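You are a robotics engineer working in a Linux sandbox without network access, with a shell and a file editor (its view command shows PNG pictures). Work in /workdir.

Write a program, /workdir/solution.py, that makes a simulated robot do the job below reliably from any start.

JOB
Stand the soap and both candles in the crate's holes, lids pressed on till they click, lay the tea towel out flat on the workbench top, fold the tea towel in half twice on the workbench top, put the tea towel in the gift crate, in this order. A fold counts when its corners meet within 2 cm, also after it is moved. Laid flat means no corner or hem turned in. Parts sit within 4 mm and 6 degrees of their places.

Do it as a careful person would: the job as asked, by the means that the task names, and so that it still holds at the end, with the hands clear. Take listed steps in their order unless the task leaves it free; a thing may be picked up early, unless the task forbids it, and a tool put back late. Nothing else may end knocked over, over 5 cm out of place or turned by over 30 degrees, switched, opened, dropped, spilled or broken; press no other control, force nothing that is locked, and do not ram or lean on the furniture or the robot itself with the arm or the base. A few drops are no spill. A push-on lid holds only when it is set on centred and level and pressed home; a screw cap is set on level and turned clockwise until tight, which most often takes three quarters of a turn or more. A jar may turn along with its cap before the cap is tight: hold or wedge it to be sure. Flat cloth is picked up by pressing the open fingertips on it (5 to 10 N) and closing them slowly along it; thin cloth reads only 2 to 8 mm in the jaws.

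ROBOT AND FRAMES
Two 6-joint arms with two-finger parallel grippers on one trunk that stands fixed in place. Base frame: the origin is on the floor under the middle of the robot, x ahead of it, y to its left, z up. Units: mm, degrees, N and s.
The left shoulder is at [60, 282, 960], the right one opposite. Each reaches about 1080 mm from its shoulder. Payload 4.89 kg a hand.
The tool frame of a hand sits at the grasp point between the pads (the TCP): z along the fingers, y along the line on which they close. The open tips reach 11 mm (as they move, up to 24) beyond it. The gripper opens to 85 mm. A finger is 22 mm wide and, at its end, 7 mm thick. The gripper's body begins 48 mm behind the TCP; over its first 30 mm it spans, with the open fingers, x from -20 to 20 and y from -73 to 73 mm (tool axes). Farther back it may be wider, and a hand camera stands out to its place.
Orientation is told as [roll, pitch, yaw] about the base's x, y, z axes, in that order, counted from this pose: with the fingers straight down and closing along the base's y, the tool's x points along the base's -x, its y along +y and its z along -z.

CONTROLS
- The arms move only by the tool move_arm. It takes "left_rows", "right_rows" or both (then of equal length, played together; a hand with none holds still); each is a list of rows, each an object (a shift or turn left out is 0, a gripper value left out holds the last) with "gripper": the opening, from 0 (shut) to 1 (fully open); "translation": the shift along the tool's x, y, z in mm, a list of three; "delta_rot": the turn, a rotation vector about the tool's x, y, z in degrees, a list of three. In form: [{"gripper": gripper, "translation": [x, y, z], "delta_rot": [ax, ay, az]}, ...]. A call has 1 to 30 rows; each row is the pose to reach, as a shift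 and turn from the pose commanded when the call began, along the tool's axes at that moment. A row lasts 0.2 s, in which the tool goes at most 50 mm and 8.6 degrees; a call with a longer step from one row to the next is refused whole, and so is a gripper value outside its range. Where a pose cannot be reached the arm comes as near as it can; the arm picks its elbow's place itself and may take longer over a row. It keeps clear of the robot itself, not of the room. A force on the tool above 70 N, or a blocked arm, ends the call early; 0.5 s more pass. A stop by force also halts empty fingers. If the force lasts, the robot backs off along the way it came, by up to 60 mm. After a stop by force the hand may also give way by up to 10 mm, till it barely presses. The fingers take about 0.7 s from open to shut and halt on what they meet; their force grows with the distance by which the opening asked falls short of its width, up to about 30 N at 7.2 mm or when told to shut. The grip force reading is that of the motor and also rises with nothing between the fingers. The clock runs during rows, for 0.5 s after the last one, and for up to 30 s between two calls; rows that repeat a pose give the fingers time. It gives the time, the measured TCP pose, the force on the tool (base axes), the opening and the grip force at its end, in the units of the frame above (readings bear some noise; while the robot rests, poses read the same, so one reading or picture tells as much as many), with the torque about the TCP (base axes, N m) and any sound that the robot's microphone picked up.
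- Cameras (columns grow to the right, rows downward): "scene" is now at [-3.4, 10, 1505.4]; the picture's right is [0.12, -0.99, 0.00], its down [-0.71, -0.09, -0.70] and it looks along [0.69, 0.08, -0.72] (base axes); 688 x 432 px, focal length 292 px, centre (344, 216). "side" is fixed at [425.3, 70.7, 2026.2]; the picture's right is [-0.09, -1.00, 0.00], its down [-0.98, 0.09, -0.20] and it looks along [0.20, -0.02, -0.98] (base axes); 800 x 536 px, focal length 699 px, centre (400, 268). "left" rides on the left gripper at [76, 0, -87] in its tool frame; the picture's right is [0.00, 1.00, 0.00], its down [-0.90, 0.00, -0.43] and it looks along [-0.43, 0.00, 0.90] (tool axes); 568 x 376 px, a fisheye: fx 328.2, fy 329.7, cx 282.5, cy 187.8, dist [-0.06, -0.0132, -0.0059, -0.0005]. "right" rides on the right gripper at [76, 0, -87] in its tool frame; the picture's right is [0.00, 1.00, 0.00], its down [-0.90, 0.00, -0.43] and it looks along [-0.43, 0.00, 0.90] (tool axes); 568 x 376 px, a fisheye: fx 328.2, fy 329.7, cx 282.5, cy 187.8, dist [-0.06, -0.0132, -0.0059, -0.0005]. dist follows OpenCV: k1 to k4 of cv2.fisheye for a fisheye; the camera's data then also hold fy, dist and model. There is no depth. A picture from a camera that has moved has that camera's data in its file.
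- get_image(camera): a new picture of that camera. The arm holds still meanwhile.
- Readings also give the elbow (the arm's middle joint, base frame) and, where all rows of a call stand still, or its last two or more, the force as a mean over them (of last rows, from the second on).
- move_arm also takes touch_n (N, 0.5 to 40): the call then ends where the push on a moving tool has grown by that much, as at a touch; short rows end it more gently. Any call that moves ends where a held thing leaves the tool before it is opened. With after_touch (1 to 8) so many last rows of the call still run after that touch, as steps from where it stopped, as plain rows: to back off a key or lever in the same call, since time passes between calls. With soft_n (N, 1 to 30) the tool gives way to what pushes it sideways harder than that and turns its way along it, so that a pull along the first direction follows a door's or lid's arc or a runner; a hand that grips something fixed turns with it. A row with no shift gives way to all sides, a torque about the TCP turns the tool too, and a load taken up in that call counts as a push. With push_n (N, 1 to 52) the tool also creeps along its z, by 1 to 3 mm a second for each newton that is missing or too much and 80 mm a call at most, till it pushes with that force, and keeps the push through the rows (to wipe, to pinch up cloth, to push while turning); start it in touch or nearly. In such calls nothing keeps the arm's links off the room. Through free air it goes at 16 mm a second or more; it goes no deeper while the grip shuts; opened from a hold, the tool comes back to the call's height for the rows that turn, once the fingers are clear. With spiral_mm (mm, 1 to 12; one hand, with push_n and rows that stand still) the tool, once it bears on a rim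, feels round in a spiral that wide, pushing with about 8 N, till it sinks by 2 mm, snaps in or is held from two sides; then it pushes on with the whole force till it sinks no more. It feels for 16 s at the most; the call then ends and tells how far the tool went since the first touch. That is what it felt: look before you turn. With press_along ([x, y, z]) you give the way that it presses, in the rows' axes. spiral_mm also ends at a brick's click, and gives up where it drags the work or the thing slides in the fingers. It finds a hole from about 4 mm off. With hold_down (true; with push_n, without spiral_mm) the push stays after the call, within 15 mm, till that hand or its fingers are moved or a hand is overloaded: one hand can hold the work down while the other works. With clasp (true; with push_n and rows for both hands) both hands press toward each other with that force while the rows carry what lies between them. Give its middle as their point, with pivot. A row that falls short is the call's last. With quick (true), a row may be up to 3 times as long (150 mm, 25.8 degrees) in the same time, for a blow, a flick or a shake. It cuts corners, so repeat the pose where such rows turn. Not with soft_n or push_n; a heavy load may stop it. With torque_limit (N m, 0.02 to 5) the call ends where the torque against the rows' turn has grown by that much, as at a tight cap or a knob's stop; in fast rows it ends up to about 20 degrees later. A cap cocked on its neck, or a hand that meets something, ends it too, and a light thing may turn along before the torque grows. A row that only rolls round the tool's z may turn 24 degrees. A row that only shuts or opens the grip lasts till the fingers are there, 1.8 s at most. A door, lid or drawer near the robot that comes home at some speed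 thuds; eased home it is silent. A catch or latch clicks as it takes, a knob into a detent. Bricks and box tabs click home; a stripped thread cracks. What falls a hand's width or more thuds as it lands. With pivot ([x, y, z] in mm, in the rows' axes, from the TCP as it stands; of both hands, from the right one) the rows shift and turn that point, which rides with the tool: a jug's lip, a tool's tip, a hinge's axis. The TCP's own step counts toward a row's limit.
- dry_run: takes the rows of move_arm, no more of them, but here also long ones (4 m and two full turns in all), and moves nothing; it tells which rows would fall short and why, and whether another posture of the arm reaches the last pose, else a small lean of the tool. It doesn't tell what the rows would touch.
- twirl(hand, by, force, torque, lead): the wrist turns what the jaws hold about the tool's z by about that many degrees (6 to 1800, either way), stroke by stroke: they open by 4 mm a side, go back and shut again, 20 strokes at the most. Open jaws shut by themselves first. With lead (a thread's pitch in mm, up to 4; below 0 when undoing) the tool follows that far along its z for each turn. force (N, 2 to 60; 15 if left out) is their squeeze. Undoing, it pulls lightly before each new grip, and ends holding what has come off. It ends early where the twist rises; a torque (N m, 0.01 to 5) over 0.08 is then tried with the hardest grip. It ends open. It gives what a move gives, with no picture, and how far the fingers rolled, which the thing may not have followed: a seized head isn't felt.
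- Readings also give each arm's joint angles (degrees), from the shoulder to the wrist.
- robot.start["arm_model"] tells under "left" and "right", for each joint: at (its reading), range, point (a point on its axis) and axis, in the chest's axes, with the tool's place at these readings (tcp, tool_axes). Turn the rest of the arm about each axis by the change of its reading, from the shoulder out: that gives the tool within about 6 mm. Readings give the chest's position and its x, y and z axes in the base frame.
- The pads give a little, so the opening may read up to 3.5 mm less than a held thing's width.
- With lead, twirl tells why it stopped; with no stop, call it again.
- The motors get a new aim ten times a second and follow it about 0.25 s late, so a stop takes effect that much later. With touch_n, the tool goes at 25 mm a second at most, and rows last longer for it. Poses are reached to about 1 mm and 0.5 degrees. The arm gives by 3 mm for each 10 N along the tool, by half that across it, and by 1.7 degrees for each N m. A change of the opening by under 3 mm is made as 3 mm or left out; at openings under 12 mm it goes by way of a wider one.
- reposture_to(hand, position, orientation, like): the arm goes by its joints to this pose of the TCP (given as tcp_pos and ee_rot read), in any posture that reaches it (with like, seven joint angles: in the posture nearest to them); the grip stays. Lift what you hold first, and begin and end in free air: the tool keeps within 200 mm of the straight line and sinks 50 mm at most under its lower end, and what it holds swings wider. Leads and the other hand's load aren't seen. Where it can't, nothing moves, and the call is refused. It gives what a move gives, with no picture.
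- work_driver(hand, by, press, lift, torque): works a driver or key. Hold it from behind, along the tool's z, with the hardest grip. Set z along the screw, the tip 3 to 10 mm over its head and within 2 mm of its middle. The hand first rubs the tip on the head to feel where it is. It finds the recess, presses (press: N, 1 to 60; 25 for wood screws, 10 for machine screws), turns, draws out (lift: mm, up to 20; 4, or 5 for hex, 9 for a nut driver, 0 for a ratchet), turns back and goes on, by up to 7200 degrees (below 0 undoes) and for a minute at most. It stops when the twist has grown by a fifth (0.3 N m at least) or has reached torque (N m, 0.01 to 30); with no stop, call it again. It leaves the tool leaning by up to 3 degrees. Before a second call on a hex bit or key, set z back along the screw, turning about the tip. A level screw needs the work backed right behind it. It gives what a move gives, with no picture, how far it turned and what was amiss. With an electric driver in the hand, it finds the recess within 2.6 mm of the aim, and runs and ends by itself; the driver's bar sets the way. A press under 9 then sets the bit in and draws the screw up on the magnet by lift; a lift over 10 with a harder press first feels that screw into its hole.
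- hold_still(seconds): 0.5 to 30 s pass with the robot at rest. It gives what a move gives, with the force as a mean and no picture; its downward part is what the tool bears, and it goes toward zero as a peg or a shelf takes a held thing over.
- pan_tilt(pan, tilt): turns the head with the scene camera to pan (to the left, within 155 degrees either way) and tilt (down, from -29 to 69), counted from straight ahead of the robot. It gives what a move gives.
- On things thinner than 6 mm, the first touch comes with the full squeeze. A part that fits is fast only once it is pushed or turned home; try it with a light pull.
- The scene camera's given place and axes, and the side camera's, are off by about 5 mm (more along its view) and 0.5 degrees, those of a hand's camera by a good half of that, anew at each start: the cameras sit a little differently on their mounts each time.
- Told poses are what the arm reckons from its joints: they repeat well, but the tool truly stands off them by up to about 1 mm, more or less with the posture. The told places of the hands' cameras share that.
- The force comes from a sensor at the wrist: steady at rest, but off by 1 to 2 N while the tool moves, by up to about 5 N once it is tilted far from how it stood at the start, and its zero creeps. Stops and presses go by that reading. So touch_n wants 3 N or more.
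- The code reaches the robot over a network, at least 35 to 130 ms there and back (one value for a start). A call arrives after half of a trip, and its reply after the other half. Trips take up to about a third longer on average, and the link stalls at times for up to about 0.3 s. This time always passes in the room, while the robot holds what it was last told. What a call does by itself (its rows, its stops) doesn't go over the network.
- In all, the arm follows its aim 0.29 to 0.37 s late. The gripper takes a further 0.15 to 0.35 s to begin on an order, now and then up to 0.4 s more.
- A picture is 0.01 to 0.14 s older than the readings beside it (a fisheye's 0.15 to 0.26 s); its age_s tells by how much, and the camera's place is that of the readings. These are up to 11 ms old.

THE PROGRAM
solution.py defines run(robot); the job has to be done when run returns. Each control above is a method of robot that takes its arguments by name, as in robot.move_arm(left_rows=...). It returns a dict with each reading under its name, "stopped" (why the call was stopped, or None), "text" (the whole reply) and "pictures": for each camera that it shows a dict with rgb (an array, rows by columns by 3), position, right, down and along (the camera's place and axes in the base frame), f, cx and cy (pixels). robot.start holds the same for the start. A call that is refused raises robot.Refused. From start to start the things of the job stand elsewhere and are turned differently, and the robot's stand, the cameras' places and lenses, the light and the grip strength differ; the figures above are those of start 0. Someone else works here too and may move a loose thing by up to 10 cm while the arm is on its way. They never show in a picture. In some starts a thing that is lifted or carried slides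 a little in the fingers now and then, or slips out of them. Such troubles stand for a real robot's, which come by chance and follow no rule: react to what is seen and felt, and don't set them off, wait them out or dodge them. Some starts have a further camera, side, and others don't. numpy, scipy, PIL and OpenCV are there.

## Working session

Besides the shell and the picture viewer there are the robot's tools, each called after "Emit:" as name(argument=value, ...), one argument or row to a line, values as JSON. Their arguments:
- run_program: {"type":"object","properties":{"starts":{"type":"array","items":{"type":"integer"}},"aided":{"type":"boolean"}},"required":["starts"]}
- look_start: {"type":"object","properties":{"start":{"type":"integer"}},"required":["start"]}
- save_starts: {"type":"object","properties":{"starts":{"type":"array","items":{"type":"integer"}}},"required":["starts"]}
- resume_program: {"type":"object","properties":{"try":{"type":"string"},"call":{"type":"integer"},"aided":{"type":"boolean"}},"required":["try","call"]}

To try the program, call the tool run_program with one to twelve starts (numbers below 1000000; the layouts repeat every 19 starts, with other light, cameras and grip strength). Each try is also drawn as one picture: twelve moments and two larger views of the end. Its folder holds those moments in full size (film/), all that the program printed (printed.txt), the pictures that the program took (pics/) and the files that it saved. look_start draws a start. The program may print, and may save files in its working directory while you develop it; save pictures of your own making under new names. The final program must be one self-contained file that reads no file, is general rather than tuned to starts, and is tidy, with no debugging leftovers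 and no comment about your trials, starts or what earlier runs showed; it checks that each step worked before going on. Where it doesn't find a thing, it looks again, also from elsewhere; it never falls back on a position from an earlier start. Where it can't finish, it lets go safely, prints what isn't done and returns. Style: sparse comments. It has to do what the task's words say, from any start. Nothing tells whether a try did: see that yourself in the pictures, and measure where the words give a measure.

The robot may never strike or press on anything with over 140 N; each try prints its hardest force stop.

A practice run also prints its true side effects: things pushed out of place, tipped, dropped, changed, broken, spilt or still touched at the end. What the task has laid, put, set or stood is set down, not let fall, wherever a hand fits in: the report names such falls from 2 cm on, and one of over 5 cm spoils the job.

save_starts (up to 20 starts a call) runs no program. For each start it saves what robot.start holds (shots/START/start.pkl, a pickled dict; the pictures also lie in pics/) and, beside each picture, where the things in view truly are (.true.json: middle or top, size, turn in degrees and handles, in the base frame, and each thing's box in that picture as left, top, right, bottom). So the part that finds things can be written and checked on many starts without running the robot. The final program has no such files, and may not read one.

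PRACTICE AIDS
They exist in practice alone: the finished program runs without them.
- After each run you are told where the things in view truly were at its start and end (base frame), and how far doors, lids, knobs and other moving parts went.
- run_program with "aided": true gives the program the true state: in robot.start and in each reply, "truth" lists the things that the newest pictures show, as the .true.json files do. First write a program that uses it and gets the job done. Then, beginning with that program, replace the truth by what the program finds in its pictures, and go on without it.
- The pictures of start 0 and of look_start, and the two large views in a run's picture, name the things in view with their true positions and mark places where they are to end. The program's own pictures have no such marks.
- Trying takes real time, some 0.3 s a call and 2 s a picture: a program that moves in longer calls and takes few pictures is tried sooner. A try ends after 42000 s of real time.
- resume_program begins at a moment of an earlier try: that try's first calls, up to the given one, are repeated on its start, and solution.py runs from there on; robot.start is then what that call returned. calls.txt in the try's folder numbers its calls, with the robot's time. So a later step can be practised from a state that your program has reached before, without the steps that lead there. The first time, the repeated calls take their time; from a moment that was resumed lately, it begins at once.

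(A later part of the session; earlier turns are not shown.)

```bash
cd /workdir && ls && ls src dev runs && wc -l src/*.py && cat src/a_geom.py src/b_motion.py
```

```text
__pycache__
dev
pics
runs
shots
solution.py
src
start0
viz
dev:
base0.py
cam.py
cr1.py
cr2.py
crops.py
exp_common.py
kin.py
lib.py
mk.sh
mont.py
room.py
show.py
t1.py
t2.py
t3.py
t4.py
t5.py
truth.py

runs:
002_start0
003_start2
004_start2
005_start2
006_start14
006_start2
006_start7
007_start7
008_start7
009_start0
009_start17
009_start8
010_start4
011_start4
012_start20
012_start21
012_start23
012_start32
012_start36
013_start13
013_start17
013_start22
013_start28
013_start30
013_start34
014_start13
014_start17
014_start39
014_start44
014_start48
014_start52
014_start57
014_start78
015_start0
015_start14
015_start17
015_start2
015_start4
015_start7
015_start8

src:
a_geom.py
b_motion.py
c_camera.py
d_sight.py
e_parts.py
f_cloth.py
g_towel.py
   81 src/a_geom.py
  260 src/b_motion.py
  165 src/c_camera.py
  263 src/d_sight.py
  380 src/e_parts.py
  150 src/f_cloth.py
  143 src/g_towel.py
 1442 total
import copy
import math

import cv2
import numpy as np
from scipy import ndimage, optimize
from scipy.spatial.transform import Rotation

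HANDS = ("left", "right")
SIDE = {"left": 1.0, "right": -1.0}
OTHER = {"left": "right", "right": "left"}
UP = np.array([0.0, 0.0, 1.0])
FINGERS_DOWN = np.diag([-1.0, 1.0, -1.0])
FULL_GAP = 85.0
BENCH_TOP = 740.0
CAMERA_AT = np.array([76.0, 0.0, -87.0])
CAMERA_AXIS = np.array([-0.4307, 0.0, 0.9025])


class Trouble(Exception):
    """A step did not work."""


def unit(v):
    v = np.asarray(v, float)
    return v / max(np.linalg.norm(v), 1e-9)


def dist(a, b):
    return float(np.linalg.norm(np.asarray(a, float) - np.asarray(b, float)))


def heading(deg):
    return np.array([math.cos(math.radians(deg)), math.sin(math.radians(deg))])


def bearing(v):
    return math.degrees(math.atan2(v[1], v[0]))


def wrap(deg, period=360.0):
    return (deg + period / 2) % period - period / 2


def normal(v):
    return np.array([-v[1], v[0]])


def at(xy, z):
    return np.array([xy[0], xy[1], z], float)


def turned(axis, deg):
    return Rotation.from_rotvec(unit(axis) * math.radians(deg)).as_matrix()


def tool(yaw=0.0, pitch=0.0, roll=0.0):
    """Fingers down; pitch swings them toward heading(yaw), roll to the left of it."""
    return Rotation.from_euler("ZYX", [yaw, -pitch, roll], degrees=True).as_matrix() @ FINGERS_DOWN


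def stood_up(r):
    """The nearest turn of the hand with the fingers straight down."""
    axis = np.cross(r[:, 2], -UP)
    return turned(axis, math.degrees(math.atan2(np.linalg.norm(axis), -r[2, 2]))) @ r


def angle_between(r0, r1):
    return math.degrees(math.acos(np.clip((np.trace(r0.T @ r1) - 1) / 2, -1, 1)))


def tip_reach(gap):
    """How far the fingertips stand beyond the TCP at an opening."""
    return 24.0 - 57.0 * (1 - math.sqrt(1 - (max(gap / 2 - 5.5, 0) / 57.0) ** 2))


def tips_on(point, r, gap):
    """The TCP at which the lowest edge of the fingertips lies on a point."""
    return np.asarray(point, float) - tip_reach(gap) * r[:, 2] + 11 * r[:, 0] * np.clip(r[2, 0] / 0.15, -1, 1)


# ---------------------------------------------------------------- arms

def arm_posture(hand, p, r):
    """Joint angles and link centres of the elbow-up posture, or None if there is none."""
    s = SIDE[hand]
    base = np.array([60.0, 420.0 * s, 960.0])
    wrist = p - 242.0 * r[:, 2]
    d = wrist - base
    rho = math.hypot(d[0], d[1])
    if rho < 170:
        return None
    phi = math.atan2(d[1], d[0]) + s * math.asin(134.5 / rho)
    ahead = np.array([math.cos(phi), math.sin(phi), 0.0])
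    out = s * np.array([-ahead[1], ahead[0], 0.0])
    link = s * np.cross(r[:, 2], out)
    if np.linalg.norm(link) < 0.25:
        return None
    link = unit(link)
    knuckle = wrist - 100.0 * link
    run, rise = (knuckle - base) @ ahead, knuckle[2] - base[2]
    c = (run ** 2 + rise ** 2 - 425.0 ** 2 - 392.2 ** 2) / (2 * 425.0 * 392.2)
    if not -0.9 < c < 0.95:
        return None
    bend = math.acos(c)
    lift = math.atan2(rise, run) + math.atan2(392.2 * math.sin(bend), 425.0 + 392.2 * c)
    elbow = base + 425.0 * (math.cos(lift) * ahead + math.sin(lift) * UP)
    spin = math.degrees(math.atan2(np.cross(r[:, 0], link) @ r[:, 2], -link @ r[:, 0]))
    x, y, z = r.T
    links = [(base - 138 * out, elbow - 138 * out, 62), (elbow - 158 * out, elbow - 7 * out, 65),
             (elbow - 7 * out, knuckle + 127 * out, 45), (knuckle + 142 * out, knuckle, 48),
             (knuckle - 15 * link, wrist, 48), (wrist - 15 * z, p - 130 * z, 46),
             (p - 92 * z - 40 * y, p - 92 * z + 40 * y, 32), (p - 62 * z - 52 * y, p - 62 * z + 52 * y, 21),
             (p - 108 * z + 40 * x, p - 100 * z + 84 * x, 25)]
    return spin, links


def arm_spheres(hand, p, r):
    posture = arm_posture(hand, p, r)
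    if posture is None or abs(posture[0]) > 168:
        return None
    balls = []
    for a, b, radius in posture[1]:
        n = int(dist(a, b) / (0.7 * radius)) + 2
        balls.append(np.column_stack([np.linspace(a, b, n), np.full(n, radius)]))
    return np.vstack(balls)


class Bench:
    """The workbench and the furniture around it, as boxes along the base's axes."""

    DEPTH, WIDTH = 459.0, 1180.0

    def __init__(self, front, right, top):
        self.front, self.right, self.top = front, right, top
        self.back, self.left = front + self.DEPTH, right + self.WIDTH
        self.ledge = front + 368
        f, r, l, z = front, right, self.left, top
        self.boxes = np.array([
            [f - 8, r - 10, z - 40, f + 600, l + 10, z],
            [f - 30, r - 900, 0, f + 600, r - 22, 2200],
            [f - 70, r - 900, 0, f, r - 150, 2200],
            [f - 50, l + 12, 0, f + 600, l + 130, 2400],
            [f + 368, r + 125, z, f + 600, l - 125, z + 115],
            [f + 390, r, z, f + 600, l, z + 230],
            [f + 420, r, z, f + 600, l, 2400],
            [f + 310, r + 80, z + 510, f + 600, l - 80, z + 900]])
        self.loose = []

    def gap(self, balls):
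        c = balls[:, None, :3]
        outside = np.maximum(np.maximum(self.boxes[:, :3] - c, c - self.boxes[:, 3:]), 0)
        gaps = np.linalg.norm(outside, axis=2).min(1)
        low = balls[:, 2] < self.top + 180
        for solid in self.loose if low.any() else ():
            gaps[low] = np.minimum(gaps[low], solid.gap(balls[low, :3]))
        return float((gaps - balls[:, 3]).min())


class Arms:
    """Moves the hands to poses in the base frame and keeps the arms off the furniture."""

    def __init__(self, robot):
        self.robot = robot
        self.state = robot.start
        self.bench = None
        self.mounts = {}
        self.clicks = 0

    def call(self, name, **arguments):
        try:
            self.state = getattr(self.robot, name)(**arguments)
        except self.robot.Refused as refusal:
            raise Trouble(f"{name} was refused: {refusal}") from refusal
        self.clicks += any(sound in str(self.state.get("heard")) for sound in ("snap", "click"))
        return self.state

    def pos(self, hand):
        return np.array(self.state[hand + "_tcp_pos"], float)

    def rot(self, hand):
        return Rotation.from_euler("xyz", self.state[hand + "_ee_rot"], degrees=True).as_matrix() @ FINGERS_DOWN

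    def pose(self, hand):
        return self.pos(hand), self.rot(hand)

    def gap(self, hand):
        return float(self.state[hand + "_finger_gap"])

    def force(self, hand):
        return np.array(self.state[hand + "_wrist_force"], float)

    def clearance(self, poses, alone=False):
        """Least distance of the posed arms from the furniture and from each other."""
        balls = {}
        for hand in HANDS:
            if hand in poses or not alone:
                balls[hand] = arm_spheres(hand, *poses.get(hand, self.pose(hand))[:2])
        if any(balls[hand] is None for hand in poses):
            return -1000.0
        least = min(self.bench.gap(balls[hand]) for hand in poses)
        a, b = balls.get("left"), balls.get("right")
        if a is not None and b is not None:
            apart = np.linalg.norm(a[:, None, :3] - b[None, :, :3], axis=2) - a[:, None, 3] - b[None, :, 3]
            least = min(least, float(apart.min()) - 15)
        return least

    def plan(self, waypoints, step=45.0, swing=8.0, start=None):
        """Rows of poses through waypoints, each a dict of hand: (position, rotation[, gap])."""
        hands = {hand for w in waypoints for hand in w}
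        now = {hand: (start[hand][:2] if start and hand in start else self.pose(hand)) for hand in hands}
        rows = []
        for w in waypoints:
            legs = {}
            for hand in hands:
                p0, r0 = now[hand]
                p1, r1, *gap = w.get(hand, now[hand])
                legs[hand] = (p0, np.asarray(p1, float), r0, *self.swing_and_spin(hand, p0, r0, p1, r1), gap)
                now[hand] = (np.asarray(p1, float), r1)
            n = max(max(dist(p0, p1) / step, math.hypot(np.linalg.norm(lean), spin) / swing)
                    for p0, p1, _, lean, spin, _ in legs.values())
            n = max(1, math.ceil(n))
            for f in np.arange(1, n + 1) / n:
                rows.append({hand: (p0 + f * (p1 - p0),
                                    Rotation.from_rotvec(f * lean, degrees=True).as_matrix() @ r0
                                    @ turned(UP, f * spin), *gap)
                             for hand, (p0, p1, r0, lean, spin, gap) in legs.items()})
        return rows

    @staticmethod
    def swing_and_spin(hand, p0, r0, p1, r1):
        """Splits a turn into a lean of the fingers and a roll that stays in the wrist's range."""
        axis = np.cross(r0[:, 2], r1[:, 2])
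        lean = unit(axis) * math.degrees(math.atan2(np.linalg.norm(axis), r0[:, 2] @ r1[:, 2]))
        rest = (Rotation.from_rotvec(lean, degrees=True).as_matrix() @ r0).T @ r1
        spin = math.degrees(math.atan2(rest[1, 0], rest[0, 0]))
        a, b = arm_posture(hand, p0, r0), arm_posture(hand, np.asarray(p1, float), r1)
        if a and b:
            spin += 360 * round((b[0] - a[0] - spin) / 360)
        return lean, spin

    def path_clearance(self, rows, alone=False):
        return min(self.clearance(row, alone) for row in rows)

    def play(self, rows, **options):
        """Plays rows of poses; returns why they were stopped, if they were."""
        for first in range(0, len(rows), 30):
            arguments = {}
            for hand in rows[0]:
                p0, r0 = self.pose(hand)
                arguments[hand + "_rows"] = []
                for row in rows[first:first + 30]:
                    p, r, *gap = row[hand]
                    entry = {"translation": (r0.T @ (p - p0)).tolist(),
                             "delta_rot": Rotation.from_matrix(r0.T @ r).as_rotvec(degrees=True).tolist()}
                    if gap:
                        entry["gripper"] = min(1.0, gap[0] / FULL_GAP)
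                    arguments[hand + "_rows"].append(entry)
            stopped = self.call("move_arm", **arguments, **options)["stopped"]
            if stopped:
                return stopped
        return None

    def is_clear(self, rows, margin):
        ends = [self.clearance(poses) for poses in ({hand: self.pose(hand) for hand in rows[0]}, rows[-1])]
        least = min(margin, ends[0] - 1, max(ends[1] - 1, 0.0))
        return all(self.clearance(row) >= least for row in rows)

    def move(self, *waypoints, step=45.0, swing=8.0, settle=0, **options):
        rows = self.plan(waypoints, step, swing)
        if not self.is_clear(rows, 2.0):
            raise Trouble("the way is not clear")
        return self.play(rows + rows[-1:] * settle, **options)

    def route(self, goal, step=45.0):
        """Rows through free air to the poses, if need be by way of the open space over the bench's front."""
        bench = self.bench
        detours = [[]]
        for back, height, upright in ((130, 200, False), (130, 260, True), (20, 300, True), (-90, 330, True)):
            legs = []
            for poses in ({hand: self.pose(hand) for hand in goal}, goal):
                legs.append({hand: ([min(p[0], bench.front + back), max(p[1], bench.right + 130) if upright else p[1],
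                                     max(p[2], bench.top + height)], stood_up(r) if upright else r)
                             for hand, (p, r, *_) in poses.items()})
            detours += [legs[:1], legs[1:], legs]
        for margin in (14.0, 4.0):
            for detour in detours:
                rows = self.plan([*detour, goal], step)
                if self.is_clear(rows, margin):
                    return rows
        return None

    def travel(self, goal, step=45.0, settle=0):
        rows = self.route(goal, step)
        if rows is None:
            raise Trouble("no clear way was found")
        stopped = self.play(rows + rows[-1:] * settle)
        if stopped:
            raise Trouble(stopped)

    def lower(self, hand, by, touch, step=4.0, **options):
        """Straight down, till the hand meets something; tells whether it did."""
        p, r = self.pose(hand)
        return self.play(self.plan([{hand: (p - by * UP, r)}], step), touch_n=touch, **options) is not None

    def press(self, hand, force, rows=6, **options):
        self.call("move_arm", **{hand + "_rows": [{}] * rows}, push_n=force,
                  press_along=(self.rot(hand).T @ -UP).tolist(), **options)

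    def rise(self, hand, by, step=30.0):
        """Up, and toward the robot where the ledge is in the way."""
        p, r = self.pose(hand)
        for back in (0.0, 0.3, 0.7):
            rows = self.plan([{hand: (p + [-back * by, 0, by], r)}], step)
            if self.is_clear(rows, 2.0) and self.clearance(rows[-1]) > 0:
                return self.play(rows)
        return self.play(self.plan([{hand: (p - by * r[:, 2], r)}], step))

    def fingers(self, gaps, **options):
        """Plays finger openings, a list for each hand, with the hands where they are."""
        return self.call("move_arm", **{hand + "_rows": [{"gripper": min(1.0, float(g) / FULL_GAP)} for g in gs]
                                        for hand, gs in gaps.items()}, **options)["stopped"]

    def shot(self, camera):
        data = self.robot.get_image(camera=camera)["pictures"][camera]
        return Shot(data, {hand: self.pose(hand) for hand in HANDS}, {hand: self.gap(hand) for hand in HANDS},
                    camera if camera in HANDS else None, self.mounts.get(camera))

    def look(self, hand, target, away, yaw=0.0, spread=45, gap=FULL_GAP):
        """A picture of a point from that far away, from as straight above it as the room allows."""
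        turns = [(tool(yaw + dy, pitch, roll), abs(dy)) for dy in range(-spread, spread + 1, 15)
                 for pitch in (-22, -12, -2, 8, 18) for roll in (0, -12, 12, -24, 24, -36, 36)]
        turns.sort(key=lambda turn: math.degrees(math.acos(-(turn[0] @ CAMERA_AXIS)[2])) + 0.3 * turn[1])
        for r, _ in turns:
            p = np.asarray(target, float) - r @ (CAMERA_AT + away * CAMERA_AXIS)
            if self.clearance({hand: (p, r)}) > 16 and self.route({hand: (p, r)}) is not None:
                self.travel({hand: (p, r, gap)}, settle=3 if abs(gap - self.gap(hand)) < 5 else 5)
                return self.shot(hand)
        return None
```

```bash
cd /workdir && cat src/c_camera.py src/f_cloth.py src/g_towel.py dev/exp_common.py dev/mk.sh
```

```text
# ---------------------------------------------------------------- pictures

class Shot:
    """A picture with its camera, and what of the robot stands in its way."""

    def __init__(self, data, poses=None, gaps=None, hand=None, mount=None):
        self.rgb = np.ascontiguousarray(data["rgb"][..., :3])
        self.origin = np.array(data["position"], float)
        self.axes = np.column_stack([unit(data[k]) for k in ("right", "down", "along")])
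        self.focal = np.array([data["f"], data.get("fy", data["f"])], float)
        self.centre = np.array([data["cx"], data["cy"]], float)
        self.lens = np.array(data["dist"], float) if data.get("model") == "fisheye" else None
        self.poses, self.gaps, self.hand = poses or {}, gaps or {}, hand
        self.told = self.origin, self.axes
        self._clear = self._layers = None
        if mount is not None:
            self.remount(mount)

    def remount(self, mount):
        """Corrects the camera's place by a shift (mm) and a turn (degrees) in its own axes."""
        origin, axes = self.told
        self.origin = origin + axes @ mount[:3]
        self.axes = axes @ Rotation.from_rotvec(mount[3:], degrees=True).as_matrix()

    def bent(self, angle):
        a2 = angle ** 2
        return 1 + a2 * (self.lens[0] + a2 * (self.lens[1] + a2 * (self.lens[2] + a2 * self.lens[3])))

    def pixels(self, points):
        d = (np.asarray(points, float) - self.origin) @ self.axes
        if self.lens is None:
            scale = 1 / np.maximum(d[..., 2], 1e-3)
        else:
            off = np.hypot(d[..., 0], d[..., 1]) + 1e-9
            angle = np.arctan2(off, d[..., 2])
            held = np.minimum(angle, 1.25)
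            scale = (held * self.bent(held) + angle - held) / off
        return self.centre + self.focal * d[..., :2] * scale[..., None]

    def rays(self, pixels):
        q = (np.asarray(pixels, float) - self.centre) / self.focal
        if self.lens is None:
            d = np.concatenate([q, np.ones_like(q[..., :1])], -1)
        else:
            off = np.linalg.norm(q, axis=-1, keepdims=True) + 1e-9
            angle = off
            for _ in range(8):
                angle = np.minimum(off / self.bent(angle), 1.3)
            d = np.concatenate([q / off * np.sin(angle), np.cos(angle)], -1)
        return d / np.linalg.norm(d, axis=-1, keepdims=True) @ self.axes.T

    def on_level(self, pixels, z):
        d = self.rays(pixels)
        return self.origin + d * ((z - self.origin[2]) / np.minimum(d[..., 2:], -1e-6))

    def layers(self):
        """Brightness, and how far each pixel leans from the wood's colour to that of each kind of part."""
        if self._layers is None:
            r, g, b = np.moveaxis(np.log(cv2.GaussianBlur(self.rgb.astype(np.float32), (0, 0), 0.7) + 8), -1, 0)
            wood = self.clear() & (g > np.median(g)) & (g - b > np.percentile(g - b, 50))
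            red, yellow = (v - np.median(v[wood]) for v in (r - g, g - b))
            off_wood = red - yellow * np.where(yellow > 0, 0.85, 0.55)
            lit = g > np.median(g[wood]) - 2.0
            self._layers = {"light": (r + g) / 2,
                            "candle": np.clip(-off_wood / 0.17, 0, 1) * (lit & (yellow < 0.3)),
                            "soap": np.clip(-yellow / 0.5, 0, 1) * lit,
                            "lid": np.clip(off_wood / 0.12, 0, 1) * (lit & ~grown(yellow < -0.33, 3))}
        return self._layers

    def hide(self, points):
        outline = cv2.convexHull(np.clip(self.pixels(points), -4000, 4000).astype(np.int32))
        self._clear = self.clear() & (cv2.fillConvexPoly(np.zeros(self.rgb.shape[:2], np.uint8), outline, 1) == 0)

    def clear(self):
        """Mask of the pixels that the robot does not hide."""
        if self._clear is not None:
            return self._clear
        h, w = self.rgb.shape[:2]
        hidden = np.zeros((h, w), np.uint8)
        for hand, (p, r) in self.poses.items():
            balls = None if hand == self.hand else arm_spheres(hand, p, r)
            if balls is None:
                continue
            reach = self.gaps[hand] / 2 + 5
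            tips = [[*(p + s * reach * r[:, 1] + t * r[:, 2]), 14] for s in (-1, 1) for t in (-35, -20, -5, 10)]
            for *c, radius in np.vstack([balls, tips]):
                away = c - self.origin
                if away @ self.axes[:, 2] < 0.2 * np.linalg.norm(away):
                    continue
                u = unit(np.cross(away, [0.6, 0.0, 0.8]))
                t = np.linspace(0, 2 * np.pi, 16)[:, None]
                ring = c + 1.12 * radius * (np.cos(t) * u + np.sin(t) * np.cross(unit(away), u))
                cv2.fillConvexPoly(hidden, np.clip(self.pixels(ring), -4000, 4000).astype(np.int32), 1)
        if self.hand:
            p, r = self.poses[self.hand]
            gap = self.gaps[self.hand]
            grid = np.dstack(np.meshgrid(np.arange(w), np.arange(h)))
            d, o = self.rays(grid) @ r, (self.origin - p) @ r
            for x in (13.0, 0.0, -13.0):
                t = (x - o[0]) / np.minimum(d[..., 0], -1e-6)
                y, back = abs(o[1] + t * d[..., 1]), tip_reach(gap) + 4 - (o[2] + t * d[..., 2])
                outer = gap / 2 + 12 + np.clip(back - 28, 0, 22) * 0.9
                hidden[(back > 0) & (y < outer) & ((y > gap / 2 - 3.5) | (back > 62))] = 1
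            hidden[d @ r.T @ self.axes[:, 2] < 0.52] = 1
        self._clear = hidden == 0
        return self._clear


class TopView:
    """A picture redrawn from straight above on the level z; rows run along x, columns along y."""

    def __init__(self, shot, low, high, z, step=1.0):
        self.shot, self.low, self.z, self.step = shot, np.array(low, float), z, step
        self.x, self.y = np.meshgrid(np.arange(low[0], high[0], step), np.arange(low[1], high[1], step),
                                     indexing="ij")
        uv = shot.pixels(np.dstack([self.x, self.y, np.full_like(self.x, z)])).astype(np.float32)
        self.rgb = cv2.remap(shot.rgb, uv, None, cv2.INTER_CUBIC).astype(np.float32)
        self.seen = cv2.remap(shot.clear().astype(np.uint8) * 255, uv, None, cv2.INTER_LINEAR) > 250

    def place(self, cells):
        return self.low + self.step * np.asarray(cells, float)

    def sample(self, layer, xy):
        cells = (np.asarray(xy, float) - self.low) / self.step
        return ndimage.map_coordinates(np.asarray(layer, np.float32), np.moveaxis(cells, -1, 0), order=1)

    def logs(self, blur):
        return np.log(cv2.GaussianBlur(self.rgb, (0, 0), blur / self.step).clip(0) + 6)


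def disc(radius):
    return cv2.getStructuringElement(cv2.MORPH_ELLIPSE, (2 * radius + 1, 2 * radius + 1))


def opened(mask, radius):
    return cv2.morphologyEx(mask.astype(np.uint8), cv2.MORPH_OPEN, disc(radius)) > 0


def closed(mask, radius):
    return cv2.morphologyEx(mask.astype(np.uint8), cv2.MORPH_CLOSE, disc(radius)) > 0


def grown(mask, radius):
    return cv2.dilate(mask.astype(np.uint8), disc(radius)) > 0


def local_mean(values, where, sigma):
    """Mean of the values at the nearest places that count."""
    size = values.shape[::-1]
    small = [cv2.resize(a.astype(np.float32), None, fx=0.25, fy=0.25, interpolation=cv2.INTER_AREA)
             for a in (values * where, where)]
    total, weight = (cv2.GaussianBlur(a, (0, 0), sigma / 4) + 0.01 * cv2.GaussianBlur(a, (0, 0), sigma)
                     + 1e-5 * a.mean() for a in small)
    return cv2.resize(total / np.maximum(weight, 1e-12), size)


def fit_line(points):
    middle = points.mean(0)
    return middle, np.linalg.svd(points - middle, full_matrices=False)[2][0]


def crossing(p, d, q, e):
    return p + d * (normal(e) @ (q - p)) / (normal(e) @ d)


# ---------------------------------------------------------------- seeing the towel

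TOWEL_LONG, TOWEL_SHORT = 500.0, 300.0
STRIPES = (17.5, 31.5)


class Corner:
    """A point of the outline; at a true corner, hem and edge lead along the short and the long side."""

    def __init__(self, tip, inward, hem=None, edge=None, runs=(0.0, 0.0)):
        self.tip, self.inward, self.hem, self.edge = tip, inward, hem, edge
        self.hem_run, self.edge_run = runs
        self.true = hem is not None


class Cloth:
    """The towel as one picture shows it on the bench."""

    def __init__(self, shot, bench, z=None, in_crate=False):
        z = bench.top + 1 if z is None else z
        view = self.view = TopView(shot, (bench.front - 30, bench.right - 20), (bench.back, bench.left - 180), z)
        o = shot.origin
        past_ledge = view.x + np.minimum(o[0] - view.x, 0) * 85 / (o[2] - z)
        past_ledge = np.maximum(past_ledge, view.x + (o[0] - view.x) * 115 / (o[2] - z))
        self.seen = (view.seen & (view.x > bench.front + 5) & (view.y > bench.right + 4)
                     & (past_ledge < bench.ledge - 3) & (view.x < bench.back - 35))
        logs = view.logs(0.9)
        r, g, b = np.moveaxis(logs, -1, 0)
        self.light = logs.mean(2)
        self.mask = self.segment(g - b, r - g)
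        self.found = self.mask is not None
        self.outline, self.corners = np.zeros((0, 2)), []
        if not self.found:
            return
        self.red = (r - g) - np.median((r - g)[self.mask])
        self.area = float(self.mask.sum())
        self.points = view.place(np.argwhere(self.mask)[::7])
        self.middle = self.points.mean(0)
        contour = max(cv2.findContours(self.mask.astype(np.uint8), cv2.RETR_EXTERNAL, cv2.CHAIN_APPROX_NONE)[0],
                      key=len)[:, 0, ::-1]
        self.trace(view.place(contour))
        self.corners = self.find_corners()

    def segment(self, yellow, red):
        """The towel, print and all, is less yellow than the wood."""
        if self.seen.sum() < 3000:
            return None
        lit = self.seen & (self.light > np.median(self.light[self.seen]) - 0.75)
        tinted = (red < np.percentile(red[lit], 2) - 0.06) | (yellow < -0.14)
        lit &= ~tinted
        smooth = cv2.medianBlur(yellow, 5)
        bright = lit & (self.light > np.median(self.light[lit]) - 0.15)
        wood = np.percentile(smooth[bright], 90)
        pale = opened(bright & (smooth < wood - 0.17), 3)
        if not pale.any():
            return None
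        white = np.percentile(smooth[pale], 8)
        sure_wood = lit & ~grown(smooth < white + 0.33 * (wood - white), 5)
        mask = smooth < white + 0.25 * (wood - white)
        for _ in range(2):
            core = opened(mask & lit, 3)
            if not core.any():
                return None
            level = 0.5 * (local_mean(yellow, core, 20) + local_mean(yellow, sure_wood, 14))
            mask = lit & (yellow < level)
            sure_wood = lit & ~grown(opened(mask, 2), 4)
        printed = self.seen & (red > np.median(red[core]) + 0.3) & (yellow < level)
        labels, count = ndimage.label(opened(closed(mask | printed, 2), 1))
        if not count:
            return None
        index = np.arange(1, count + 1)
        worth = ndimage.sum(core, labels, index) + 20 * ndimage.sum(printed, labels, index)
        mask = ndimage.binary_fill_holes(labels == index[np.argmax(worth)])
        return mask if mask.sum() > 1500 else None

    def trace(self, contour):
        """Keeps the outline with a point every millimetre, and which of it is really seen."""
        smooth = ndimage.gaussian_filter1d(contour, 1.0, axis=0, mode="wrap")
        loop = np.vstack([smooth, smooth[:1]])
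        run = np.concatenate([[0], np.cumsum(np.linalg.norm(np.diff(loop, axis=0), axis=1))])
        self.outline = np.column_stack([np.interp(np.arange(0, run[-1], 1.0), run, loop[:, k]) for k in (0, 1)])
        self.real = self.view.sample(grown(~self.seen, 2), self.outline) < 0.5

    def covers(self, xy):
        return self.view.sample(self.mask, xy) > 0.5

    def along(self, i, first, last):
        return (i + np.arange(first, last, 1 if last > first else -1)) % len(self.outline)

    def straight_run(self, i, way):
        """How far the outline goes on from its point i without a kink or bend."""
        path = self.outline[self.along(i, way * 6, way * min(640, len(self.outline) // 2))]
        if len(path) < 40:
            return 0.0
        steps = path[24:] - path[:-24]
        course = np.unwrap(np.arctan2(steps[:, 1], steps[:, 0]))
        kink = np.concatenate([np.zeros(min(16, len(course))), abs(course[16:] - course[:-16])])
        bad = (abs(course - np.median(course[:40])) > 0.5) | (kink > 0.33)
        return dist(self.outline[i], path[(np.argmax(bad) if bad.any() else len(course) - 1) + 16])

    def stripe_score(self, tip, hem, edge):
        across = normal(hem) * np.sign(normal(hem) @ edge)
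        offsets = np.arange(0, 46.0)
        skew = edge / max(edge @ across, 0.5)
        grid = tip + offsets[:, None, None] * skew + np.arange(5, 26.0, 2)[None, :, None] * hem
        profile = self.view.sample(np.where(self.mask, self.red, 0), grid).mean(1)
        best = 0.0
        for shift in np.arange(-4, 4.1, 1.0):
            for scale in (0.85, 1.0, 1.12):
                first, second, between, rim = np.interp(
                    shift + scale * np.array([*STRIPES, np.mean(STRIPES), 8.0]), offsets, profile)
                best = max(best, min(first, second) - max(between, rim))
        return best

    def find_corners(self):
        p = self.outline
        if len(p) < 150:
            return []
        a, b = np.roll(p, 20, 0) - p, np.roll(p, -20, 0) - p
        angle = np.degrees(abs(np.arctan2(a[:, 0] * b[:, 1] - a[:, 1] * b[:, 0], (a * b).sum(1))))
        angle[~self.covers(p + 0.3 * (a + b))] = 180
        corners = []
        for i in np.flatnonzero((angle < 125) & (angle == ndimage.minimum_filter1d(angle, 41, mode="wrap"))):
            if not self.real[self.along(i, -26, 26)].all():
                continue
            sides = []
            for way in (1, -1):
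                run = self.straight_run(i, way)
                middle, d = fit_line(p[self.along(i, way * 6, way * int(np.clip(run - 15, 28, 60)))])
                sides.append((middle, d * np.sign(d @ (middle - p[i])), run))
            (m1, d1, run1), (m2, d2, run2) = sides
            corner = Corner(p[i], unit(d1 + d2))
            if abs(d1 @ d2) < 0.45 and dist(crossing(m1, d1, m2, d2), p[i]) < 8:
                tip = crossing(m1, d1, m2, d2)
                one, two = self.stripe_score(tip, d1, d2), self.stripe_score(tip, d2, d1)
                if max(one, two) > 0.08:
                    corner = (Corner(tip, unit(d1 + d2), d1, d2, (run1, run2)) if one > two
                              else Corner(tip, unit(d1 + d2), d2, d1, (run2, run1)))
            corners.append(corner)
        return corners

    def end_toward(self, way):
        """The corner, or else the point of the outline, that lies farthest in a direction."""
        tip = self.outline[np.argmax(np.where(self.real, self.outline @ way, -1e9))]
        for corner in self.corners:
            if corner.true and (tip - corner.tip) @ way < 25:
                return corner
        return Corner(tip, unit(self.points[np.linalg.norm(self.points - tip, axis=1) < 55].mean(0) - tip))


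# ---------------------------------------------------------------- handling the towel

PINCH = 55.0
INSET = 38.0


class Towel:
    """Lays the towel out flat, to the right of the crate."""

    def __init__(self, arms, packer):
        self.arms, self.packer, self.bench = arms, packer, arms.bench
        self.held = {}

    def left_end(self):
        return min(self.packer.crate.rim()[0][:, 1].min(), self.bench.right + 700)

    def see(self, hand, xy, away, yaw=0.0, gap=0.0):
        shot = self.arms.look(hand, at(xy, self.bench.top), away, yaw, gap=gap)
        return None if shot is None else Cloth(shot, self.bench)

    def holds(self, hand):
        return self.arms.gap(hand) > 1.0

    def pinch_pose(self, hand, xy, inward, turns=(0, -15, 15, -30, 30, -45, 45), flips=(0, 180)):
        options = sorted((abs(turn) + 0.7 * abs(pitch) + flip / 4, turn + flip, pitch)
                         for turn in turns for flip in flips for pitch in (0, 10, -10, 20, -20, 30, -30, 40, -40))
        for _, turn, pitch in options:
            r = tool(inward + turn, pitch)
            p = tips_on(at(xy, self.bench.top + 3), r, PINCH)
            if (min(self.arms.clearance({hand: (p + lift * UP, r)}) for lift in (-6, 60)) > 9
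                    and self.arms.route({hand: (p + 60 * UP, r)}) is not None):
                return p, r, turn
        return None

    def close_on(self, poses):
        """From right above: sets the open fingertips on the cloth and draws them together."""
        arms = self.arms
        arms.move({hand: (p + 6 * UP, r) for hand, (p, r) in poses.items()}, step=15)
        arms.fingers({hand: [PINCH] * 4 + list(np.linspace(PINCH, 0, 9)[1:]) for hand in poses}, push_n=7)
        LOG("pinched", {hand: arms.gap(hand) for hand in poses})
        return all(self.holds(hand) for hand in poses)

    def take(self, hand, corner, **options):
        """Pinches up a corner, after a closer look at it."""
        arms = self.arms
        for _ in range(2):
            pose = self.pinch_pose(hand, corner.tip + INSET * corner.inward, bearing(corner.inward), **options)
            if pose is None:
                LOG("no pose", corner.tip, corner.inward)
                return False
            p, r, turn = pose
            arms.travel({hand: (p + 60 * UP, r, PINCH)}, settle=3)
            near = [c for c in Cloth(arms.shot(hand), self.bench).corners
                    if dist(c.tip, corner.tip) < 25 and c.inward @ corner.inward > 0.8]
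            LOG("take", hand, corner.tip, corner.true, turn, [(c.tip - corner.tip).round().tolist() for c in near])
            if not near or dist(near[0].tip, corner.tip) < 3:
                break
            shift = at(near[0].tip - corner.tip, 0)
            if arms.clearance({hand: (p + shift - 6 * UP, r)}) > 6:
                p = p + shift
                arms.move({hand: (p + 50 * UP, r)})
                break
            corner = near[0]
        if self.close_on({hand: (p, r)}):
            self.held[hand] = turn, corner
            return True
        self.release(hand)
        return False

    def release(self, *hands):
        arms = self.arms
        arms.fingers({hand: [20.0, 40.0, 40.0] for hand in hands})
        for hand in hands:
            self.held.pop(hand, None)
            arms.rise(hand, 70, 15)

    def holding(self, hand, p, inward=None, dips=(10, 20, 30, 40, 50, 60, 0)):
        """A pose at p that points the held corner's cloth toward the other hand, leaning as the room needs."""
        inward = -90 * SIDE[hand] if inward is None else inward
        best = (-np.inf, None)
        for dip in dips:
            for lean in (0, 15, 30):
                r = turned([0, -1, 0], lean) @ turned(at(normal(heading(inward)), 0), dip) @ tool(
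                    inward + self.held[hand][0])
                room = self.arms.clearance({hand: (np.asarray(p, float), r)}, alone=True)
                if room > 18:
                    return np.asarray(p, float), r
                best = max(best, (room, r), key=lambda option: option[0])
        return np.asarray(p, float), best[1]

    def shake(self, hands, times=3):
        poses = {hand: self.arms.pose(hand) for hand in hands}
        rows = [{hand: (p + offset, r) for hand, (p, r) in poses.items()}
                for offset in np.array([[0, 0, 50], [0, 0, -40]] * times + [[0, 0, 0]] * 5)]
        self.arms.play(rows, quick=True)

    def trail(self, hand):
        """Hangs the towel from one hand and draws it sideways, so that its lowest corner comes to lie open."""
        arms, bench, side = self.arms, self.bench, SIDE[hand]
        x, y = bench.front + 165, self.left_end() - 110 if hand == "right" else bench.right + 190
        self.packer.park(OTHER[hand])
        arms.rise(hand, 60)
        p, dips = arms.pos(hand), (40, 50, 30, 60, 20)
        half = [(p[0] + x) / 2, (p[1] + y) / 2, max(p[2], bench.top + 300)]
        arms.travel({hand: (half, arms.rot(hand))} if arms.clearance({hand: (half, arms.rot(hand))}) > 10
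                    else {hand: self.holding(hand, half, dips=dips)}, step=30)
        arms.travel({hand: self.holding(hand, [x, y, bench.top + 600], dips=dips)}, step=30)
        self.shake([hand])
        TW(arms, "hang")
        arms.move(*[{hand: self.holding(hand, [x, y + side * aside, bench.top + up], dips=dips)}
                    for aside, up in ((20, 540), (130, 450), (280, 330), (420, 250))], step=25)
        TW(arms, "trail")
        if not self.holds(hand):
            raise Trouble("the towel slipped out")
        return np.array([x, y + side * 80])

    def stretch(self, height):
        """Lifts both held corners and draws them apart till the cloth is taut; gives the span."""
        arms, bench = self.arms, self.bench
        x, y = bench.front + 140, self.left_end() - 310
        span = min(dist(*(arms.pos(hand) for hand in HANDS)), 400.0)

        def poses(span, z, x=x):
            return {hand: self.holding(hand, [x, y + SIDE[hand] * span / 2, z]) for hand in HANDS}

        low = [hand for hand in HANDS if arms.pos(hand)[2] < bench.top + 70]
        arms.move({hand: (arms.pos(hand) + 50 * UP, arms.rot(hand)) for hand in low}, step=20)
        arms.move(poses(max(span - 30, 330), bench.top + height), step=25, swing=7)
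        wide = poses(570, bench.top + height)
        arms.move({hand: (arms.pos(hand), wide[hand][1]) for hand in HANDS})
        taut = arms.move(wide, step=4, touch_n=3.5)
        span = dist(*(arms.pos(hand) for hand in HANDS))
        LOG("span", span, bool(taut), [arms.force(hand).round().tolist() for hand in HANDS], [arms.gap(h) for h in HANDS])
        if not taut or not all(map(self.holds, HANDS)):
            raise Trouble("the towel slipped out")
        arms.move(poses(span - 14, bench.top + height))
        return span

    def both(self, x, y, height, span, skew=0.0):
        return {hand: self.holding(hand, [x, y + SIDE[hand] * span / 2, self.bench.top + height],
                                   -SIDE[hand] * (90 - skew)) for hand in HANDS}


import time
ARMS=[]
def LOG(*a):
    f=lambda v: np.round(v,1).tolist() if isinstance(v,(np.ndarray,float,np.floating)) else v
    print('%.0f'%ARMS[0].state.get('t',0),'c%d'%ARMS[0].n,*[f(v) for v in a],file=open('log.txt','a'))
_init=Trouble.__init__
def _logged(self,*a): _init(self,*a); LOG('TROUBLE',*a)
Trouble.__init__=_logged
class XArms(Arms):
    dt=0;n=0
    def __init__(self,robot): super().__init__(robot); ARMS.append(self)
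    def call(self,name,**kw):
        t=time.time(); o=super().call(name,**kw); self.dt=time.time()-t
        self.n=getattr(self,'n',0)+1
        return o
    def shot(self,camera):
        sh=super().shot(camera)
        self.n+=1; self.k=self.n
        import pickle
        pickle.dump((sh,getattr(self,'bench',None)),open('shot%03d.pkl'%self.k,'wb')) if 0 else pickle.dump(dict(sh=dict(sh.__dict__),bench=self.bench and (self.bench.front,self.bench.right)),open('shot%03d.pkl'%self.k,'wb'))
        return sh
    def show(s,tag,hs=HANDS):
        o=s.state
        print(tag,'t',o.get('t'),'real %.0f'%s.dt,('STOP '+o['stopped'][:70]) if o.get('stopped') else '',*[(h[0],o[h+'_tcp_pos'],o[h+'_wrist_force'],o[h+'_finger_gap']) for h in hs],flush=True)
    def tw(s,cam='scene',tag=''):
        o=s.robot.get_image(camera=cam)
        t=[t for t in o['truth'] if t['name']=='tea towel']
        if t: print('   towel',tag,str(t[0]['own_corners']).replace('.0',''),t[0]['lies_open'],t[0]['top_z'],flush=True)
        return np.array(t[0]['own_corners']) if t else None
def setup(robot):
    a=XArms(robot)
    T=robot.start.get('truth') or []
    if not any(t['name']=='workbench top' for t in T): T=robot.get_image(camera='scene')['truth']
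    b=[t for t in T if t['name']=='workbench top'][0]
    a.bench=Bench(b['top'][0]-229.5,b['top'][1]-590,740.0)
    a.truth=T
    return a
def lean_for(a,hand,p,yaws,pitches=(0,10,-10,20,-20,30,-30,40,-40,50),margin=15,alone=True):
    for pt in pitches:
        for y in yaws:
            if a.clearance({hand:(p,tool(y,pt))},alone)>margin: return y,pt
    raise Trouble('no lean %s %s %s'%(hand,p,yaws))
def tcp_for(xy,z,R,gap):
    """TCP so that the tips' lowest edge is at xy,z"""
    x=R[:,0]; e=-11*x*np.clip(x[2]/0.15,-1,1)
    return at(xy,z)-tip_reach(gap)*R[:,2]-e
def pinch(a,hand,xy,R,g=55,push=7,pics=True,n=8):
    p=tcp_for(xy,743,R,g)
    a.move({hand:(p+[0,0,60],R,g)})
    if pics: a.tw(hand)
    a.move({hand:(p,R,g)},step=20)
    a.fingers({hand:[g]*3+list(np.linspace(g,0,n+1)[1:])},push_n=push); a.show('pinched',[hand])
    if pics: a.tw(hand)
CAM_AT=np.array([76.0,0,-87]); CAM_AX=np.array([-0.4307,0,0.9025])
def look_pose(target,d,yaw,pitch):
    R=tool(yaw,pitch); return np.asarray(target,float)-R@(CAM_AT+d*CAM_AX),R
def thing(T,name): return [t for t in T if t['name']==name and 'centre' in t]
def TW(a,tag,cam='scene'):
    o=a.robot.get_image(camera=cam); a.n+=1
    cv2.imwrite('v%03d_%s.jpg'%(a.n,tag),o['pictures'][cam]['rgb'][:,:,::-1])
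    t=[t for t in o.get('truth',[]) if t['name']=='tea towel']
    B=a.bench
    if t: LOG('TW',tag,(np.array(t[0]['own_corners'])-[B.front,B.right,740]).round().astype(int).tolist(),t[0]['lies_open'],t[0]['top_z']-740)
def keep(a,P,**kw):
    import pickle
    return dict(bench=(a.bench.front,a.bench.right),crate=(*P.crate.xy,P.crate.yaw),mounts={h:m.tolist() for h,m in a.mounts.items()},**kw)
#!/bin/bash
# experiment build: mk.sh < body
cd /workdir; cat $(ls src/[a-y]_*.py) dev/exp_common.py - > solution.py; python3 -m py_compile solution.py; date
```

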